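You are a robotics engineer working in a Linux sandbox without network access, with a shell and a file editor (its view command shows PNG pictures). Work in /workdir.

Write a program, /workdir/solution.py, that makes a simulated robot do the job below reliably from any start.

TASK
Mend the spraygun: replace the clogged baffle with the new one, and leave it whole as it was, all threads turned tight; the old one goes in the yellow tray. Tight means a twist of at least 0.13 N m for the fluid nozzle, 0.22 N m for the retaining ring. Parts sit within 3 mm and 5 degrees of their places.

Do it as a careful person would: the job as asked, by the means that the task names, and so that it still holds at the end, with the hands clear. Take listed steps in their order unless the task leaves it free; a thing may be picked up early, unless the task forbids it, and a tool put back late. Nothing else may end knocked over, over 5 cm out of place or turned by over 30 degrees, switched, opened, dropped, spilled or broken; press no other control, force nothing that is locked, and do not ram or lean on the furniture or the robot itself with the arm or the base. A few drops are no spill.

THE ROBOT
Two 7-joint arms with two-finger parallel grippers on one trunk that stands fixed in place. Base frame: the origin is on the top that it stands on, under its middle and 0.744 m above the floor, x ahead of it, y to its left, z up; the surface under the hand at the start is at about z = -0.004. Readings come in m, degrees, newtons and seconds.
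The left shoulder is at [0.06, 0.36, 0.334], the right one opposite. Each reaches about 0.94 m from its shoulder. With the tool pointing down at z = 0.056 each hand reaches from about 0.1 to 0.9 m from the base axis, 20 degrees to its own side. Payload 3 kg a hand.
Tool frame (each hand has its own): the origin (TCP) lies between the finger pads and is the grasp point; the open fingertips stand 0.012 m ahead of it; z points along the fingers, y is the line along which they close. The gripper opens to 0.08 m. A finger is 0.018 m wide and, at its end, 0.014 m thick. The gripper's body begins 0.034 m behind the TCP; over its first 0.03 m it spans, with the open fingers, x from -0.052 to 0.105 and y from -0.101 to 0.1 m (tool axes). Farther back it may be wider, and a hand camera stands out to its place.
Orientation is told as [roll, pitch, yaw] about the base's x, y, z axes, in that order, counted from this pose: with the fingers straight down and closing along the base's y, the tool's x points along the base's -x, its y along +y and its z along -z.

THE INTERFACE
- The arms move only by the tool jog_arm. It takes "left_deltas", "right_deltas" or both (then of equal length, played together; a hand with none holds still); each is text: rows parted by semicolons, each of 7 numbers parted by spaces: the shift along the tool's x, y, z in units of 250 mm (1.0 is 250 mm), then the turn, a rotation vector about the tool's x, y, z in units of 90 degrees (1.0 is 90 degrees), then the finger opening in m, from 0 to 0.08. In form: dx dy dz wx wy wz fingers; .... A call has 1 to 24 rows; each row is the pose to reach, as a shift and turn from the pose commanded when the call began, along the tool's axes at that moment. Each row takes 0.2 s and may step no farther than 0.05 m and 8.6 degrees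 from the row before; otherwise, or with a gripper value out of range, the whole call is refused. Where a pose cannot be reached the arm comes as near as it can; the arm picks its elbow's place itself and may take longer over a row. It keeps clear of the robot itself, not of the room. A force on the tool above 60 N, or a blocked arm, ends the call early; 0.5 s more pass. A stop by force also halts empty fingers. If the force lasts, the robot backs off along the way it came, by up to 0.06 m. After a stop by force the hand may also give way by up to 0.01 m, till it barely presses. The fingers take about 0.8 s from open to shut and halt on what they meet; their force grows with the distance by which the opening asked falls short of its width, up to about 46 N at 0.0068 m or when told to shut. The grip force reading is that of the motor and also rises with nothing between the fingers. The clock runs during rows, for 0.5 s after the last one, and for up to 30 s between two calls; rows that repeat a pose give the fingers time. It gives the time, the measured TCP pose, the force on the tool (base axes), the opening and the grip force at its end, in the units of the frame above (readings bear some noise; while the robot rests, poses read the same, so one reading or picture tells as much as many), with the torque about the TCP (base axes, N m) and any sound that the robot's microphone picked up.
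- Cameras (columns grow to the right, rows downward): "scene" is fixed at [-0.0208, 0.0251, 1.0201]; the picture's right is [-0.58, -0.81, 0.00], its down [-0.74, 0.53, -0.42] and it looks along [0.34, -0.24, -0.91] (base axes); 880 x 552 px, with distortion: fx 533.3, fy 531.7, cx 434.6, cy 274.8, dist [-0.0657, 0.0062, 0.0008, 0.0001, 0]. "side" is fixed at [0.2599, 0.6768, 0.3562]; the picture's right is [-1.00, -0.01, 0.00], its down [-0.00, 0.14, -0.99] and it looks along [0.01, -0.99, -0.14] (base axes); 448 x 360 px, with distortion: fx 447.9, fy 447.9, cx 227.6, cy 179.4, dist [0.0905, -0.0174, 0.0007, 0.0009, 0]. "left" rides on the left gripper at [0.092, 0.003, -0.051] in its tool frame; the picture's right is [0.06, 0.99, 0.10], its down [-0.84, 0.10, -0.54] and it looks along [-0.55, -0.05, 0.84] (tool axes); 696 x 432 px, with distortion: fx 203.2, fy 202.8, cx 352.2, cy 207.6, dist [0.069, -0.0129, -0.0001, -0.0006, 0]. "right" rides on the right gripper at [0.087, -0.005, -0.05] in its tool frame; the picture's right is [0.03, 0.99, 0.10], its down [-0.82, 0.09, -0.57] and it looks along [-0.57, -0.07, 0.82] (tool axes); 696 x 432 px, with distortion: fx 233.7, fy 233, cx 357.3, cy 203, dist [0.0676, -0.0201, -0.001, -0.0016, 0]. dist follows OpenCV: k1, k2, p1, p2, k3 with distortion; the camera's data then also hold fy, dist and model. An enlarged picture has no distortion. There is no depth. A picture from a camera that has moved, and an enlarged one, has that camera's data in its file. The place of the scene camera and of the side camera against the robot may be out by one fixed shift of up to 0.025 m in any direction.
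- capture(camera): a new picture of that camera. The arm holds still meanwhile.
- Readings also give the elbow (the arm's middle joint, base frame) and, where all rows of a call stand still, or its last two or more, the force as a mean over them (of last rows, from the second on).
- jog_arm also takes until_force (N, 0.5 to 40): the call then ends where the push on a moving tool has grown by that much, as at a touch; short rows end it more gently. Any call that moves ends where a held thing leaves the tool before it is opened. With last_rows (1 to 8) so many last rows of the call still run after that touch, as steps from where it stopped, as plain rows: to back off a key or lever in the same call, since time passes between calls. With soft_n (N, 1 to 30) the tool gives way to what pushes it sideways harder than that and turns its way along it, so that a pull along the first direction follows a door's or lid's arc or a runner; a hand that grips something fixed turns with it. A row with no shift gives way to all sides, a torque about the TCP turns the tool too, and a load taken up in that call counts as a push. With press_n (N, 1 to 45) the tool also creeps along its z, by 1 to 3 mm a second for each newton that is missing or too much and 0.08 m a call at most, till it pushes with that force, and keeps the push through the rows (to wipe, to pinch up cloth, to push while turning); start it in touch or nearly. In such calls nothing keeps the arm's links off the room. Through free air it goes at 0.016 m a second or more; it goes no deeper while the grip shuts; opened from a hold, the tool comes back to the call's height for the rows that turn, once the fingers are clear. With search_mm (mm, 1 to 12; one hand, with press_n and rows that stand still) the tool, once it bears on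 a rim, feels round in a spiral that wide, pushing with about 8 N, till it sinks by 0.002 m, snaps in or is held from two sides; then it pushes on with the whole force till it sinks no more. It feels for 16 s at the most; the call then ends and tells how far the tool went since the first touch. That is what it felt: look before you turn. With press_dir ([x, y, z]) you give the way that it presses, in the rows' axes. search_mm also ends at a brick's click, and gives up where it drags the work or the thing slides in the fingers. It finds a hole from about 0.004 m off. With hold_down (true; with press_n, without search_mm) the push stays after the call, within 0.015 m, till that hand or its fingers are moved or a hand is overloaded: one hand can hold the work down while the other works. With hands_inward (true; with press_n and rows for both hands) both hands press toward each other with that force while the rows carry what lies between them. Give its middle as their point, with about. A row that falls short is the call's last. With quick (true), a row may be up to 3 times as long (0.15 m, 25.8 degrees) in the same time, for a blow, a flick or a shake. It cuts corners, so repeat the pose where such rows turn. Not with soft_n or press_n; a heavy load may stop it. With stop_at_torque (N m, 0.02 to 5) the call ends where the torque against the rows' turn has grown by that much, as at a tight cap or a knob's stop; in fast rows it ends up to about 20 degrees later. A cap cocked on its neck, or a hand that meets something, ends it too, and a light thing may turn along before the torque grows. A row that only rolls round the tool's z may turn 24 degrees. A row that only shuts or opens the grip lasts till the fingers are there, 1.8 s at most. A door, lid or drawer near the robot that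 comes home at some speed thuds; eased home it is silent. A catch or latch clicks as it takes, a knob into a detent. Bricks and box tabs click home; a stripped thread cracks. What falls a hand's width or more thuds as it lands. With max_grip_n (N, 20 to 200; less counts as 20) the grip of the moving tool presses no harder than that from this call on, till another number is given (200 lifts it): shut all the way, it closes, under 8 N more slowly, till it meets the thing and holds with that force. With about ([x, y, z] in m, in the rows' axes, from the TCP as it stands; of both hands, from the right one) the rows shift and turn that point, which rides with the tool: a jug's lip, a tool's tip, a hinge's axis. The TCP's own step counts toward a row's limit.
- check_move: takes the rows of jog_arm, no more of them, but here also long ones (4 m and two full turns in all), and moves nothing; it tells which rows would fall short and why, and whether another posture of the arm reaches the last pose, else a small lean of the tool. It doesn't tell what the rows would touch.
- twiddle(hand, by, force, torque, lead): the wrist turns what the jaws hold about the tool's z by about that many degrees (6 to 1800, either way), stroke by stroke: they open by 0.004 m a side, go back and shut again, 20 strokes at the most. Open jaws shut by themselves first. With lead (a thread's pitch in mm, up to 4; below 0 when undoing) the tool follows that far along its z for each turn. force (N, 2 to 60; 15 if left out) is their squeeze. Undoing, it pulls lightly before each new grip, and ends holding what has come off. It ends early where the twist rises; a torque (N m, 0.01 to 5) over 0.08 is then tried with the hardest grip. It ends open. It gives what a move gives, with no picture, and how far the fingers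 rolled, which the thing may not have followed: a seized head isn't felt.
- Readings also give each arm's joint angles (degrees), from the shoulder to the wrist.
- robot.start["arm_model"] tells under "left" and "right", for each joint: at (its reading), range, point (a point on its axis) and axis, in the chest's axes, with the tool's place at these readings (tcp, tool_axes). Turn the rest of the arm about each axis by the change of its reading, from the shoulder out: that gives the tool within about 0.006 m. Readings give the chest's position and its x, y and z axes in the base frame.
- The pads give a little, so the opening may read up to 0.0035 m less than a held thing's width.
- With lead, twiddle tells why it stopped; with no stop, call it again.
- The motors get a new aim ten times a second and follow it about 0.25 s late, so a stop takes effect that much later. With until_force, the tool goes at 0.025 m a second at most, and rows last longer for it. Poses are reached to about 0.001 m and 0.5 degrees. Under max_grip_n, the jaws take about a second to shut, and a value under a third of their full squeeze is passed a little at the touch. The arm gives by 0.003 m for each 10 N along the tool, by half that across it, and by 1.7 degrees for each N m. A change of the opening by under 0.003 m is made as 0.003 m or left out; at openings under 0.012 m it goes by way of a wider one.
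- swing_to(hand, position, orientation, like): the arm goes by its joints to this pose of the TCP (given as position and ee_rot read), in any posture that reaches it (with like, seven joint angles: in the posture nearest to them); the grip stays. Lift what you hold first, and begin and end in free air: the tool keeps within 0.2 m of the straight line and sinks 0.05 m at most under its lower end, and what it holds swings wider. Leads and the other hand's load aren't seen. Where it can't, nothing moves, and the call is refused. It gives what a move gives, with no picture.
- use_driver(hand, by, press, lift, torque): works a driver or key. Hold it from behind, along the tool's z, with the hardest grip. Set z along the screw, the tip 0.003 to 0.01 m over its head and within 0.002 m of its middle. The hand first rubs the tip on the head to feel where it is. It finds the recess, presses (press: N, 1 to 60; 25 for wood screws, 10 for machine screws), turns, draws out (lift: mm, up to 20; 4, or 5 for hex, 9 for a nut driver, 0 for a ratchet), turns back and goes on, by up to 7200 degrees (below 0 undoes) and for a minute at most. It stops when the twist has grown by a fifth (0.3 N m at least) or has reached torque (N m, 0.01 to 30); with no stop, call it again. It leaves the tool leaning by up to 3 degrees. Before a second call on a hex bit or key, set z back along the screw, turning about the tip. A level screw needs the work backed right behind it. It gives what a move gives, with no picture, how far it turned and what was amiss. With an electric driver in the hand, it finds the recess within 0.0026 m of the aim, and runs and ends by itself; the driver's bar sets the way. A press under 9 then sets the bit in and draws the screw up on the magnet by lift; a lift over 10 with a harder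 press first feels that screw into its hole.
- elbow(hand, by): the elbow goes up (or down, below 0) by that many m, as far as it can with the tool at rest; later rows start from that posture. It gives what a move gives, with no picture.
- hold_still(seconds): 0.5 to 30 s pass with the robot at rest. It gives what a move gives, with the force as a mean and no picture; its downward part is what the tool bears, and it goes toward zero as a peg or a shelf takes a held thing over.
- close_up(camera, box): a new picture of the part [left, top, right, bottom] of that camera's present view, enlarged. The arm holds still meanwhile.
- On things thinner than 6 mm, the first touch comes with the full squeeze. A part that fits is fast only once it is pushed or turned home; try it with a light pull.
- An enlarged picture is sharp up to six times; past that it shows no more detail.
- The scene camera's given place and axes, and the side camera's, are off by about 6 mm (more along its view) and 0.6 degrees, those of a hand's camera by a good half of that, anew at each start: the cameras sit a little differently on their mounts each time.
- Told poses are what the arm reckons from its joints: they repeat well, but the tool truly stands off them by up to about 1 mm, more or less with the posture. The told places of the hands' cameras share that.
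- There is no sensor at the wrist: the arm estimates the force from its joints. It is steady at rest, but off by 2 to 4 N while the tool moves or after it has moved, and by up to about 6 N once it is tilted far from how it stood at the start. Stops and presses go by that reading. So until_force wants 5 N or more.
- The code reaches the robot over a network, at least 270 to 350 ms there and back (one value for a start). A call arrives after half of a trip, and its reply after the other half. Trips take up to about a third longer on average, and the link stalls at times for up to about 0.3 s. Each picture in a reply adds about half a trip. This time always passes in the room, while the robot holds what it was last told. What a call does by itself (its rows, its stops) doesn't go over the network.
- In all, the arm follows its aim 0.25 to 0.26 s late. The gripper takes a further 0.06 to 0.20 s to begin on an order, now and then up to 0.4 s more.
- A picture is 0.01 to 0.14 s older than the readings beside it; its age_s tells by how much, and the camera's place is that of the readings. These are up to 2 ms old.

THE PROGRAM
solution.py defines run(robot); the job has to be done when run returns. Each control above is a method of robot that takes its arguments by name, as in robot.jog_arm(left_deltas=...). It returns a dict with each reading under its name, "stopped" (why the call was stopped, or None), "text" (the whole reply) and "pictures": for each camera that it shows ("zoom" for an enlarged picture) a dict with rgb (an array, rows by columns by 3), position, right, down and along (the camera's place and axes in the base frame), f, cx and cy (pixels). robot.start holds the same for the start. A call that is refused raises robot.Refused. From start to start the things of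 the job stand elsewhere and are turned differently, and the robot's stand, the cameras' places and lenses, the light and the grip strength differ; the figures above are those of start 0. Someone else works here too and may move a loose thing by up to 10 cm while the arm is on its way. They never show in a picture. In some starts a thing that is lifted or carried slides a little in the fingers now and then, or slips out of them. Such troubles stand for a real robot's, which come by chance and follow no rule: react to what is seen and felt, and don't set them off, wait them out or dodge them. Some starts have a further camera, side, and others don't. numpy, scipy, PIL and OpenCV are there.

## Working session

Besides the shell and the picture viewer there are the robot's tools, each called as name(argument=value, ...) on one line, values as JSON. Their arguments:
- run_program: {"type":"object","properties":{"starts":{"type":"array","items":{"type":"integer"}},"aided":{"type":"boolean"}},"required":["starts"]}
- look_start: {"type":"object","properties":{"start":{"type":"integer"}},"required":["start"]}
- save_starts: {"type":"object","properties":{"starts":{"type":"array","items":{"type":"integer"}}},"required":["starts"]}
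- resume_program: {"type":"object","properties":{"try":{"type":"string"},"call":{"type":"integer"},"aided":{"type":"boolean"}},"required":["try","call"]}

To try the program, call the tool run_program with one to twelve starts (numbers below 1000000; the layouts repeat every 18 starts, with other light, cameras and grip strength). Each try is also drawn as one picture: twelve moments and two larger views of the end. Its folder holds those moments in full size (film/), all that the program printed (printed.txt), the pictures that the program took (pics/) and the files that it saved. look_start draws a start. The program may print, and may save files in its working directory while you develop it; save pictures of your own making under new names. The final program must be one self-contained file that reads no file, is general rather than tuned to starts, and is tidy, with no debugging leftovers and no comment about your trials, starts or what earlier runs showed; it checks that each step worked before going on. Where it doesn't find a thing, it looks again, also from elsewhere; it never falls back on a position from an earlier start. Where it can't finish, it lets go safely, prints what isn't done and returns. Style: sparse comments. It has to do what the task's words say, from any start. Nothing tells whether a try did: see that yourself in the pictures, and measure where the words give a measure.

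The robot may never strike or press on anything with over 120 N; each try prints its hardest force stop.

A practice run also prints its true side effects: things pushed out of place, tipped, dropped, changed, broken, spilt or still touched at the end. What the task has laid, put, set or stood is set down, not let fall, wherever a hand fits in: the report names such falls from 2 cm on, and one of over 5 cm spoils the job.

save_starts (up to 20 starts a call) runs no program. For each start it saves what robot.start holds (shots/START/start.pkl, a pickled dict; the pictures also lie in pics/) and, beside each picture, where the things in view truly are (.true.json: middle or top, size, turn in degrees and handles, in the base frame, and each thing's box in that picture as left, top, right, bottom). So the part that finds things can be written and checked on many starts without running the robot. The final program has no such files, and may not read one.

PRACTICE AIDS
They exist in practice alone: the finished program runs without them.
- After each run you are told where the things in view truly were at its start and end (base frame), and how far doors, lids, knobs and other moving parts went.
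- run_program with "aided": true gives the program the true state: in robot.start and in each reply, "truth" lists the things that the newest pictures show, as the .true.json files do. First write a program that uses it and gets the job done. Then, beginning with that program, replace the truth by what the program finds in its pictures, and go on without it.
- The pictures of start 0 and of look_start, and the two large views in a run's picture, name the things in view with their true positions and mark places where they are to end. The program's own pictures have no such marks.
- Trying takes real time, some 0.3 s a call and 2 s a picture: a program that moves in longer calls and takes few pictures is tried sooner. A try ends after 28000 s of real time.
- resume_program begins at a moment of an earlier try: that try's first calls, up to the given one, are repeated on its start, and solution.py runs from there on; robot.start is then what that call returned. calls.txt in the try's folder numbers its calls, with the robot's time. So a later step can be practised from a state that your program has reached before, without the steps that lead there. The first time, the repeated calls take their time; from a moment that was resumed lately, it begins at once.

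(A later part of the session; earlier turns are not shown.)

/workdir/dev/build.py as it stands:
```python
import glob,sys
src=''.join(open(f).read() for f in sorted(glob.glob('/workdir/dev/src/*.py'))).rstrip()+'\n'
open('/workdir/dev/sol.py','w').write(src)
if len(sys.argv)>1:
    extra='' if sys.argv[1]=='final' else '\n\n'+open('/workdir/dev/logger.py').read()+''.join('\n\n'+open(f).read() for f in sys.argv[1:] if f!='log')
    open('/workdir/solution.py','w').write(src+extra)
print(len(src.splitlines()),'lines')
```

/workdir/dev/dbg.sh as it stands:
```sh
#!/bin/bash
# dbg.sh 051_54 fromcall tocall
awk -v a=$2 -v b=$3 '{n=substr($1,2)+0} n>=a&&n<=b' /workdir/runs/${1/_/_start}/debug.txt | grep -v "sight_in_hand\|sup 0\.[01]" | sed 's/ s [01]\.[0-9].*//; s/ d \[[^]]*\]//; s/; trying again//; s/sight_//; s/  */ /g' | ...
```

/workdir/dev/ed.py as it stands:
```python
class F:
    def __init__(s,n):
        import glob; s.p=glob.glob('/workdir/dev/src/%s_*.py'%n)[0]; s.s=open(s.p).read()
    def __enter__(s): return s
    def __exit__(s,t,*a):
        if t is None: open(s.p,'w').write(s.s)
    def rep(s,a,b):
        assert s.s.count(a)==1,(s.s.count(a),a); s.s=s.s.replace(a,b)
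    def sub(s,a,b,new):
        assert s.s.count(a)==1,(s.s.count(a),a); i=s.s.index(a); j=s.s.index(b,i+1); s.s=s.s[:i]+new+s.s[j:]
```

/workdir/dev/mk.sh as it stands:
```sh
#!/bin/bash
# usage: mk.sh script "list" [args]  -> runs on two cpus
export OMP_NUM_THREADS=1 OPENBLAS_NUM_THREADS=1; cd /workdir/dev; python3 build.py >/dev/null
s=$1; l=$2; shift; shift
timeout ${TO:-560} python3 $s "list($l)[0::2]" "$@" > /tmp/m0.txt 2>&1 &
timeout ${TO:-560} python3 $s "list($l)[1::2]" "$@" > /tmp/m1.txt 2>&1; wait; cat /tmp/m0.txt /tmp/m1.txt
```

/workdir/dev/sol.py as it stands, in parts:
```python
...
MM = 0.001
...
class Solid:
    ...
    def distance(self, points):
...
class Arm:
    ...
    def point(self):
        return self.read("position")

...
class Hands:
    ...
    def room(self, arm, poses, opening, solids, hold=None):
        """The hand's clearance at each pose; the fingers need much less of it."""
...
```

```bash
cd /workdir/dev; python3 - <<'E'
from ed import F
with F('e') as f:
    f.rep("room[1:] > min(0, room[0])","room[1:] > min(0, room[0] + MM)")
    f.rep('''        """Grows as tall things, or the table's edge behind the robot, come nearer to a point."""
''','''        """Grows as tall things, the tray's wall or the table's edge behind the robot come nearer to a point."""
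''')
    f.rep('''        return np.log(np.exp(-np.array(apart + [point[0] + 0.05]) / 0.04).sum())
''','''        apart += [point[0] + 0.05] + ([3 * self.tray.distance(point)] if self.tray else [])
        return np.log(np.exp(-np.array(apart) / 0.04).sum())
''')
E
for s in 61:"did not close" 64:"out of reach" 68:"out of reach"; do r=051_${s%%:*}; n=$(grep "## .*${s#*:}" ../runs/${r/_/_start}/debug.txt | head -1 | tr -d '[' | cut -d']' -f1); echo == $r; ./dbg.sh $r $((n-12)) $((n+10)) | tail -9; done
```

```text
== 051_61
[213] loose baffle sup 0.63 o [ 163.3 -259.7 -3.1] lean 0.8 yaw 8.7
[216] reach_for new baffle left 46 0.0 [ 163.7 -258.3 13.3 -105. -26. ] [ 28.3 46.1 42.3 120.6 -71.2 10.1 20.2] t 2.8
[217] loose baffle sup 0.65 o [ 163.1 -259.8 -3.2] lean 0.7 yaw 8.8
[223] shut left w 0.0 0.0 [ 163.6 -258.3 13.1]
[223] ## the fingers did not close on the new baffle
[230] loose baffle sup 0.76 o [ 180.8 -316.4 -3.6] lean 0.9 yaw 2.6
[231] loose baffle sup 0.57 o [ 181.6 -316.8 -3.4] lean 0.4 yaw 26.3
== 051_64
[275] feel right TOUCH [-0.1 -0. 9.9] [ 1.1 -3.3 0.5]
[275] lower InTray True off [-0.1 -0. 1.9] [181.9 134.1 11.4 75. 7.6]
[278] loose baffle sup 0.74 o [182.1 134.5 -4.3] lean 0.8 yaw 7.2
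[278] ## done: put the clogged baffle in the tray
[281] ## the right arm was stopped: the pose is out of reach
[282] loose baffle sup 0.74 o [185.9 -71.3 -8.4] lean 0.8 yaw -2.3
[285] reach_for new baffle right 18 0.0 [186.9 -71.6 8. 165. -18. ] [-38.2 40.2 72.7 162.1 -56.4 29.9 -75.6] t 1.7
[286] loose baffle sup 0.65 o [184.7 -71.5 -8.1] lean 0.5 yaw -2.2
[290] shut right w 24.7 25.8 [185.4 -71.7 8.2]
== 051_68
[458] loose ring sup 0.60 o [333.4 293.5 16.4] lean 90.7 yaw -92.0
[464] shut left w 43.8 38.5 [325.7 306.9 18.3]
[466] look_in_hand => o [ 9.2 -0.2 13.5] lean -42.0
[468] ## the left arm was stopped: the pose is out of reach
[469] look_in_hand => o [ 9. 0.2 13. ] lean -40.9
[471] carry OnGun 143 [255. 22.8 162.7 -15. -40.9]
[472] look_in_hand => o [ 9.1 0.4 13.4] lean -40.7
[476] feel left TOUCH [-0.6 1.1 4.3] [-0.3 -1.1 2.4]
[476] lower OnGun True off [-0.6 1.1 -1.5] [254.8 22.7 163. -15. -40.7]
```

```bash
cd /workdir/dev; ./mk.sh mock.py "range(18)" | grep -v LIMIT | cut -c1-28 | tr '\n' ';'; cd ..; python3 dev/build.py dev/debug.py dev/drop.py
```

```text
0 OK calls 248 40 fails 0 cp;2 OK calls 247 40 fails 0 cp;4 OK calls 255 42 fails 0 cp;6 OK calls 293 49 fails 0 cp;8 OK calls 254 42 fails 0 cp;10 OK calls 285 46 fails 0 c;12 OK calls 275 45 fails 0 c;14 OK calls 258 42 fails 0 c;16 OK calls 249 40 fails 0 c;1 OK calls 267 43 fails 0 cp;3 OK calls 247 40 fails 0 cp;5 OK calls 305 54 fails 0 cp;7 OK calls 252 40 fails 0 cp;9 OK calls 260 43 fails 0 cp;11 OK calls 270 45 fails 0 c;13 OK calls 268 43 fails 0 c;15 OK calls 265 43 fails 0 c;17 OK calls 256 44 fails 0 c;2378 lines
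```

run_program(starts=[75,76,78,79,80,81,82,83,84,85,86,87], aided=true)

```text
start 75: the program crashed; ended at 1347 s after 479 calls; force stops 0; side effects: gun air cap was dropped, not set down; picture: runs/052_start75/film.png
truly, at the start (base frame, m): baffle middle [0.077, -0.154, 0.003], turned 100.0 degrees; air cap middle [0.258, 0.016, 0.162], turned -92.0 degrees; retaining ring middle [0.258, 0.016, 0.141], turned -92.0 degrees; yellow tray top [0.257, -0.326, 0.002], turned -85.0 degrees; leaflet middle [0.534, -0.023, 0.121], turned -106.0 degrees
truly, at the end (base frame, m): baffle middle [0.077, -0.154, 0.003], turned 100.0 degrees; air cap middle [0.269, 0.019, 0.166], turned -86.0 degrees; fluid nozzle middle [0.258, 0.016, 0.152], turned -92.0 degrees; retaining ring middle [0.406, 0.275, 0.01], turned 132.0 degrees; clogged baffle middle [0.258, 0.016, 0.141], turned -92.0 degrees; yellow tray top [0.257, -0.326, 0.002], turned -85.0 degrees; cleaner tin middle [0.617, 0.402, 0.057], turned -99.0 degrees
done: find the gun
done: find the new baffle
done: take the retaining ring off
the air cap slipped out of the fingers; trying again
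the air cap slipped out of the fingers; trying again
the air cap was not found; trying again
the air cap was not found; trying again
Traceback (most recent call last):
  File "solution.py", line 2450, in run
    _R[0]=_Logged(robot); _run(_R[0]); _say('cpu',_time.process_time())
                          ~~~~^^^^^^^
  File "solution.py", line 2373, in run
    steps[0][1]()
    ~~~~~~~~~~~^^
  File "solution.py", line 2342, in <lambda>
    ("take the air cap off", lambda: self.bring(bench.cap, OnTable(eyes, bench.cap))),
                                     ~~~~~~~~~~^^^^^^^^^^^^^^^^^^^^^^^^^^^^^^^^^^^^^
  File "solution.py", line 2220, in bring
    self.eyes.locate(part)
    ~~~~~~~~~~~~~~~~^^^^^^
  File "solution.py", line 1737, in locate
    for part.body in self.sightings(part, places)[:2] + likeliest:
                     ~~~~~~~~~~~~~~^^^^^^^^^^^^^^
  File "solution.py", line 1708, in sightings
    seen = self.sight_loose(self.cameras[i], part, point, 0.026)
  File "solution.py", line 1639, in sight_loose
    view, screens = camera.close_up(point, part.shape.radius * MM + 0.014 + within), self.screens(part)
                    ~~~~~~~~~~~~~~~^^^^^^^^^^^^^^^^^^^^^^^^^^^^^^^^^^^^^^^^^^^^^^^^
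  File "solution.py", line 758, in close_up
    return self.corrected(View.of(self.robot.close_up(camera=self.name, box=box)["pictures"]["zoom"]))
                                  ~~~~~~~~~~~~~~~~~~~^^^^^^^^^^^^^^^^^^^^^^^^^^^
  File "solution.py", line 2394, in call
    if s.n>_CAP or __import__('time').process_time()>600: raise RuntimeError('debug cap')
                                                          ^^^^^^^^^^^^^^^^^^^^^^^^^^^^^^^
RuntimeError: debug cap

start 76: the program ran to its end; ended at 1186 s after 410 calls; force stops 0; side effects: none; picture: runs/052_start76/film.png
truly, at the start (base frame, m): baffle middle [0.345, -0.158, -0.004], turned 55.0 degrees; air cap middle [0.192, -0.081, 0.163], turned -50.0 degrees; retaining ring middle [0.192, -0.081, 0.141], turned -50.0 degrees; yellow tray top [0.463, -0.295, -0.006], turned -40.0 degrees; leaflet middle [0.486, 0.066, 0.129], turned -44.0 degrees
truly, at the end (base frame, m): baffle middle [0.192, -0.081, 0.141], turned 125.0 degrees; air cap middle [0.192, -0.081, 0.163], turned -50.0 degrees; retaining ring middle [0.192, -0.081, 0.141], turned -74.0 degrees; clogged baffle middle [0.46, -0.297, -0.001], turned -96.0 degrees; yellow tray top [0.463, -0.295, -0.006], turned -40.0 degrees; cleaner tin middle [0.219, 0.492, 0.057], turned -43.0 degrees
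done: find the gun
done: find the new baffle
done: take the retaining ring off
done: take the air cap off
the fluid nozzle slipped out of the fingers; trying again
done: take the fluid nozzle out
done: put the clogged baffle in the tray
the new baffle slipped out of the fingers; trying again
done: fit the new baffle
the fluid nozzle slipped out of the fingers; trying again
done: fit and tighten the fluid nozzle
done: fit the air cap
done: fit and tighten the retaining ring
done: see that the clogged baffle is in the tray

start 78: the program ran to its end; ended at 1396 s after 534 calls; force stops 0; side effects: none; picture: runs/052_start78/film.png
truly, at the start (base frame, m): baffle middle [0.217, -0.031, -0.003], turned 50.0 degrees; air cap middle [0.161, -0.031, 0.17], turned 130.0 degrees; retaining ring middle [0.161, -0.031, 0.147], turned 130.0 degrees; yellow tray top [0.156, 0.22, -0.004], turned -50.0 degrees
truly, at the end (base frame, m): baffle middle [0.161, -0.031, 0.148], turned 168.0 degrees; air cap middle [0.161, -0.031, 0.17], turned 130.0 degrees; fluid nozzle middle [0.161, -0.031, 0.16], turned 40.0 degrees; retaining ring middle [0.161, -0.031, 0.147], turned 178.0 degrees; clogged baffle middle [0.156, 0.222, 0.001], turned -176.0 degrees; yellow tray top [0.156, 0.22, -0.004], turned -50.0 degrees
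done: find the gun
done: find the new baffle
the retaining ring slipped out of the fingers; trying again
done: take the retaining ring off
done: take the air cap off
done: take the fluid nozzle out
the clogged baffle slipped out of the fingers; trying again
done: put the clogged baffle in the tray
the new baffle slipped out of the fingers; trying again
done: fit the new baffle
done: fit and tighten the fluid nozzle
done: fit the air cap
done: fit and tighten the retaining ring
done: see that the clogged baffle is in the tray

start 79: the program ran to its end; ended at 1238 s after 442 calls; force stops 0; side effects: none; picture: runs/052_start79/film.png
truly, at the start (base frame, m): baffle middle [0.164, -0.258, 0.002], turned -6.0 degrees; air cap middle [0.249, -0.012, 0.176], turned -86.0 degrees; retaining ring middle [0.249, -0.012, 0.153], turned -86.0 degrees; yellow tray top [0.054, -0.161, 0.0], turned -164.0 degrees; leaflet middle [0.536, -0.016, 0.13], turned -76.0 degrees
truly, at the end (base frame, m): baffle middle [0.249, -0.012, 0.153], turned -167.0 degrees; air cap middle [0.249, -0.012, 0.176], turned -86.0 degrees; retaining ring middle [0.249, -0.012, 0.153], turned -82.0 degrees; clogged baffle middle [0.052, -0.164, 0.006], turned -175.0 degrees; yellow tray top [0.054, -0.161, 0.0], turned -164.0 degrees
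done: find the gun
done: find the new baffle
done: take the retaining ring off
done: take the air cap off
done: take the fluid nozzle out
done: put the clogged baffle in the tray
the new baffle slipped out of the fingers; trying again
the new baffle slipped out of the fingers; trying again
done: fit the new baffle
done: fit and tighten the fluid nozzle
the air cap slipped out of the fingers; trying again
done: fit the air cap
done: fit and tighten the retaining ring
done: see that the clogged baffle is in the tray

start 80: the program ran to its end; ended at 1059 s after 364 calls; force stops 0; side effects: none; picture: runs/052_start80/film.png
truly, at the start (base frame, m): baffle middle [0.289, -0.394, -0.002], turned -169.0 degrees; air cap middle [0.291, -0.095, 0.17], turned -90.0 degrees; retaining ring middle [0.291, -0.095, 0.147], turned -90.0 degrees; yellow tray top [0.114, -0.161, -0.004], turned 5.0 degrees; leaflet middle [0.477, -0.216, 0.123], turned -84.0 degrees
truly, at the end (base frame, m): baffle middle [0.291, -0.095, 0.147], turned -20.0 degrees; air cap middle [0.29, -0.095, 0.17], turned -90.0 degrees; retaining ring middle [0.291, -0.095, 0.147], turned 32.0 degrees; clogged baffle middle [0.116, -0.16, 0.002], turned -124.0 degrees; yellow tray top [0.114, -0.161, -0.004], turned 5.0 degrees
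done: find the gun
done: find the new baffle
done: take the retaining ring off
done: take the air cap off
the fluid nozzle slipped out of the fingers; trying again
done: take the fluid nozzle out
done: put the clogged baffle in the tray
done: fit the new baffle
done: fit and tighten the fluid nozzle
done: fit the air cap
done: fit and tighten the retaining ring
done: see that the clogged baffle is in the tray

start 81: the program ran to its end; ended at 2141 s after 899 calls; force stops 0; side effects: none; picture: runs/052_start81/film.png
truly, at the start (base frame, m): baffle middle [0.133, -0.043, -0.005], turned -151.0 degrees; air cap middle [0.2, 0.091, 0.155], turned -91.0 degrees; retaining ring middle [0.2, 0.091, 0.134], turned -91.0 degrees; yellow tray top [0.076, -0.167, -0.006], turned 23.0 degrees; cleaner tin middle [0.542, 0.516, 0.055], turned -99.0 degrees; leaflet middle [0.393, -0.174, 0.117], turned -84.0 degrees
truly, at the end (base frame, m): baffle middle [0.2, 0.091, 0.135], turned 139.0 degrees; air cap middle [0.161, 0.33, 0.003], turned 61.0 degrees; fluid nozzle middle [0.2, 0.091, 0.146], turned 137.0 degrees; retaining ring middle [0.396, 0.174, 0.002], turned 74.0 degrees; clogged baffle middle [0.079, -0.168, -0.001], turned 134.0 degrees; yellow tray top [0.077, -0.167, -0.006], turned 23.0 degrees
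done: find the gun
done: find the new baffle
done: take the retaining ring off
done: take the air cap off
the fluid nozzle slipped out of the fingers; trying again
the fluid nozzle has been moved; trying again
the fluid nozzle has been moved; trying again
the fluid nozzle was not found; trying again
the fluid nozzle has been moved; trying again
done: take the fluid nozzle out
done: put the clogged baffle in the tray
the fluid nozzle has been moved; trying again
done: fit the new baffle
the fluid nozzle slipped out of the fingers; trying again
no good grip was found on the fluid nozzle; trying again
the fluid nozzle slipped out of the fingers; trying again
done: fit and tighten the fluid nozzle
the air cap slipped out of the fingers; trying again
no good grip was found on the air cap; trying again
no good grip was found on the air cap; trying again
no good grip was found on the air cap; trying again
no good grip was found on the air cap; trying again
no good grip was found on the air cap; trying again
no good grip was found on the air cap; trying again
no good grip was found on the air cap; trying again
no good grip was found on the air cap; trying again
stopped: the air cap could not be brought to its place
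not done: fit the air cap; fit and tighten the retaining ring; see that the clogged baffle is in the tray

start 82: the program ran to its end; ended at 1685 s after 520 calls; force stops 0; side effects: none; picture: runs/052_start82/film.png
truly, at the start (base frame, m): baffle middle [0.179, -0.077, -0.002], turned -51.0 degrees; air cap middle [0.078, -0.092, 0.16], turned 85.0 degrees; retaining ring middle [0.078, -0.092, 0.138], turned 85.0 degrees; yellow tray top [0.184, 0.132, -0.004], turned -58.0 degrees
truly, at the end (base frame, m): baffle middle [0.078, -0.092, 0.139], turned -5.0 degrees; air cap middle [0.078, -0.091, 0.16], turned 85.0 degrees; fluid nozzle middle [0.078, -0.092, 0.15], turned -127.0 degrees; retaining ring middle [0.078, -0.092, 0.138], turned 83.0 degrees; clogged baffle middle [0.186, 0.132, 0.002], turned 162.0 degrees; yellow tray top [0.184, 0.132, -0.004], turned -58.0 degrees
done: find the gun
done: find the new baffle
done: take the retaining ring off
done: take the air cap off
the fluid nozzle slipped out of the fingers; trying again
the fluid nozzle slipped out of the fingers; trying again
the place for the fluid nozzle has changed; trying again
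the place for the fluid nozzle has changed; trying again
done: take the fluid nozzle out
done: put the clogged baffle in the tray
done: fit the new baffle
the fluid nozzle slipped out of the fingers; trying again
done: fit and tighten the fluid nozzle
done: fit the air cap
done: fit and tighten the retaining ring
done: see that the clogged baffle is in the tray

start 83: the program ran to its end; ended at 974 s after 338 calls; force stops 0; side effects: none; picture: runs/052_start83/film.png
truly, at the start (base frame, m): baffle middle [0.406, 0.048, -0.003], turned -52.0 degrees; air cap middle [0.378, -0.164, 0.172], turned 92.0 degrees; retaining ring middle [0.378, -0.164, 0.149], turned 92.0 degrees; yellow tray top [0.481, 0.145, -0.004], turned 170.0 degrees
truly, at the end (base frame, m): baffle middle [0.379, -0.164, 0.149], turned -121.0 degrees; air cap middle [0.543, -0.096, 0.009], turned 107.0 degrees; fluid nozzle middle [0.386, -0.009, 0.002], turned 118.0 degrees; retaining ring middle [0.589, -0.005, 0.014], turned -180.0 degrees; clogged baffle middle [0.481, 0.15, 0.001], turned 136.0 degrees; yellow tray top [0.481, 0.145, -0.004], turned 170.0 degrees
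done: find the gun
done: find the new baffle
the retaining ring slipped out of the fingers; trying again
done: take the retaining ring off
done: take the air cap off
the fluid nozzle slipped out of the fingers; trying again
no good grip was found on the fluid nozzle; trying again
the fluid nozzle slipped out of the fingers; trying again
no good grip was found on the fluid nozzle; trying again
no good grip was found on the fluid nozzle; trying again
done: take the fluid nozzle out
done: put the clogged baffle in the tray
the new baffle slipped out of the fingers; trying again
done: fit the new baffle
no good grip was found on the fluid nozzle; trying again
no good grip was found on the fluid nozzle; trying again
no good grip was found on the fluid nozzle; trying again
no good grip was found on the fluid nozzle; trying again
no good grip was found on the fluid nozzle; trying again
no good grip was found on the fluid nozzle; trying again
no good grip was found on the fluid nozzle; trying again
no good grip was found on the fluid nozzle; trying again
no good grip was found on the fluid nozzle; trying again
stopped: the fluid nozzle could not be brought to its place
not done: fit and tighten the fluid nozzle; fit the air cap; fit and tighten the retaining ring; see that the clogged baffle is in the tray

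start 84: the program ran to its end; ended at 1339 s after 502 calls; force stops 0; side effects: none; picture: runs/052_start84/film.png
truly, at the start (base frame, m): baffle middle [0.31, -0.06, 0.003], turned -169.0 degrees; air cap middle [0.136, -0.025, 0.169], turned -50.0 degrees; retaining ring middle [0.136, -0.025, 0.147], turned -50.0 degrees; yellow tray top [0.038, -0.165, 0.001], turned -99.0 degrees; leaflet middle [0.412, 0.073, 0.137], turned -53.0 degrees
truly, at the end (base frame, m): baffle middle [0.136, -0.025, 0.147], turned -167.0 degrees; air cap middle [0.135, -0.025, 0.169], turned -52.0 degrees; retaining ring middle [0.136, -0.025, 0.147], turned 66.0 degrees; clogged baffle middle [0.036, -0.172, 0.007], turned -163.0 degrees; yellow tray top [0.038, -0.165, 0.001], turned -99.0 degrees
done: find the gun
done: find the new baffle
done: take the retaining ring off
done: take the air cap off
done: take the fluid nozzle out
the clogged baffle did not go into its place; trying again
the clogged baffle slipped out of the fingers; trying again
done: put the clogged baffle in the tray
the new baffle slipped out of the fingers; trying again
done: fit the new baffle
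done: fit and tighten the fluid nozzle
the air cap slipped out of the fingers; trying again
done: fit the air cap
the fingers did not close on the retaining ring; trying again
done: fit and tighten the retaining ring
done: see that the clogged baffle is in the tray

start 85: the program ran to its end; ended at 842 s after 308 calls; force stops 0; side effects: none; picture: runs/052_start85/film.png
truly, at the start (base frame, m): baffle middle [0.157, -0.221, 0.004], turned -143.0 degrees; air cap middle [0.117, -0.02, 0.179], turned -50.0 degrees; retaining ring middle [0.117, -0.02, 0.156], turned -50.0 degrees; yellow tray top [0.347, -0.317, 0.002], turned -42.0 degrees; leaflet middle [0.382, 0.1, 0.137], turned -44.0 degrees; yellow tray middle [0.347, -0.317, 0.01], turned -42.0 degrees
truly, at the end (base frame, m): baffle middle [0.117, -0.02, 0.156], turned 176.0 degrees; air cap middle [0.314, -0.08, 0.015], turned -96.0 degrees; fluid nozzle middle [0.036, -0.253, 0.008], turned -12.0 degrees; retaining ring middle [0.362, -0.16, 0.011], turned -50.0 degrees; clogged baffle middle [0.351, -0.311, 0.008], turned -51.0 degrees; yellow tray top [0.347, -0.317, 0.002], turned -42.0 degrees
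done: find the gun
done: find the new baffle
done: take the retaining ring off
done: take the air cap off
the fluid nozzle slipped out of the fingers; trying again
no good grip was found on the fluid nozzle; trying again
no good grip was found on the fluid nozzle; trying again
no good grip was found on the fluid nozzle; trying again
no good grip was found on the fluid nozzle; trying again
done: take the fluid nozzle out
done: put the clogged baffle in the tray
done: fit the new baffle
no good grip was found on the fluid nozzle; trying again
no good grip was found on the fluid nozzle; trying again
no good grip was found on the fluid nozzle; trying again
no good grip was found on the fluid nozzle; trying again
no good grip was found on the fluid nozzle; trying again
no good grip was found on the fluid nozzle; trying again
no good grip was found on the fluid nozzle; trying again
no good grip was found on the fluid nozzle; trying again
no good grip was found on the fluid nozzle; trying again
stopped: the fluid nozzle could not be brought to its place
not done: fit and tighten the fluid nozzle; fit the air cap; fit and tighten the retaining ring; see that the clogged baffle is in the tray

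start 86: the program ran to its end; ended at 1323 s after 444 calls; force stops 0; side effects: none; picture: runs/052_start86/film.png
truly, at the start (base frame, m): baffle middle [0.148, -0.007, -0.001], turned 147.0 degrees; air cap middle [0.256, 0.022, 0.177], turned -89.0 degrees; retaining ring middle [0.256, 0.022, 0.154], turned -89.0 degrees; yellow tray top [0.241, -0.318, -0.003], turned -81.0 degrees; leaflet middle [0.529, -0.019, 0.126], turned -103.0 degrees
truly, at the end (base frame, m): baffle middle [0.257, 0.022, 0.154], turned -159.0 degrees; air cap middle [0.256, 0.022, 0.177], turned -89.0 degrees; retaining ring middle [0.256, 0.022, 0.154], turned -102.0 degrees; clogged baffle middle [0.253, -0.318, 0.003], turned 31.0 degrees; yellow tray top [0.241, -0.318, -0.003], turned -81.0 degrees
done: find the gun
done: find the new baffle
the retaining ring slipped out of the fingers; trying again
REFUSED swing_to it found no way there; nothing moved
done: take the retaining ring off
the air cap slipped out of the fingers; trying again
the air cap slipped out of the fingers; trying again
no good grip was found on the air cap; trying again
done: take the air cap off
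done: take the fluid nozzle out
done: put the clogged baffle in the tray
done: fit the new baffle
done: fit and tighten the fluid nozzle
done: fit the air cap
done: fit and tighten the retaining ring
done: see that the clogged baffle is in the tray

start 87: the program ran to its end; ended at 1033 s after 469 calls; force stops 0; side effects: none; picture: runs/052_start87/film.png
truly, at the start (base frame, m): baffle middle [0.024, -0.121, 0.001], turned -161.0 degrees; air cap middle [0.167, 0.014, 0.174], turned -85.0 degrees; retaining ring middle [0.167, 0.014, 0.151], turned -85.0 degrees; yellow tray top [0.221, -0.288, -0.001], turned -59.0 degrees; leaflet middle [0.448, -0.145, 0.118], turned -76.0 degrees
truly, at the end (base frame, m): baffle middle [0.167, 0.014, 0.151], turned -54.0 degrees; air cap middle [0.346, 0.248, 0.009], turned 10.0 degrees; fluid nozzle middle [0.141, 0.175, 0.005], turned -14.0 degrees; retaining ring middle [0.251, 0.066, 0.008], turned -120.0 degrees; clogged baffle middle [0.222, -0.287, 0.004], turned -86.0 degrees; yellow tray top [0.221, -0.288, -0.001], turned -59.0 degrees
done: find the gun
done: find the new baffle
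done: take the retaining ring off
the air cap slipped out of the fingers; trying again
no good grip was found on the air cap; trying again
done: take the air cap off
the fluid nozzle slipped out of the fingers; trying again
REFUSED jog_arm the rows must be a list of 1 to 24 entries
the rows must be a list of 1 to 24 entries; trying again
done: take the fluid nozzle out
done: put the clogged baffle in the tray
done: fit the new baffle
stopped: the fluid nozzle could not be brought to its place
not done: fit and tighten the fluid nozzle; fit the air cap; fit and tighten the retaining ring; see that the clogged baffle is in the tray
```

```bash
cd /workdir; wc -l dev/src/*; ls runs | tail -15; grep -n "REFUSED" runs/052_start87/debug.txt | head; cat runs/052_start87/printed.txt | tail -20
```

```text
   170 dev/src/a_geometry.py
   230 dev/src/b_shapes.py
   146 dev/src/c_fitting.py
   423 dev/src/d_arm.py
   281 dev/src/e_bench.py
   262 dev/src/f_hands.py
   866 dev/src/g_job.py
  2378 total
051_start72
051_start73
051_start74
052_start75
052_start76
052_start78
052_start79
052_start80
052_start81
052_start82
052_start83
052_start84
052_start85
052_start86
052_start87
75:[192] ## REFUSED jog_arm the rows must be a list of 1 to 24 entries
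done: find the gun
done: find the new baffle
done: take the retaining ring off
the air cap slipped out of the fingers; trying again
no good grip was found on the air cap; trying again
done: take the air cap off
the fluid nozzle slipped out of the fingers; trying again
REFUSED jog_arm the rows must be a list of 1 to 24 entries
the rows must be a list of 1 to 24 entries; trying again
done: take the fluid nozzle out
done: put the clogged baffle in the tray
done: fit the new baffle
stopped: the fluid nozzle could not be brought to its place
not done: fit and tighten the fluid nozzle; fit the air cap; fit and tighten the retaining ring; see that the clogged baffle is in the tray
```

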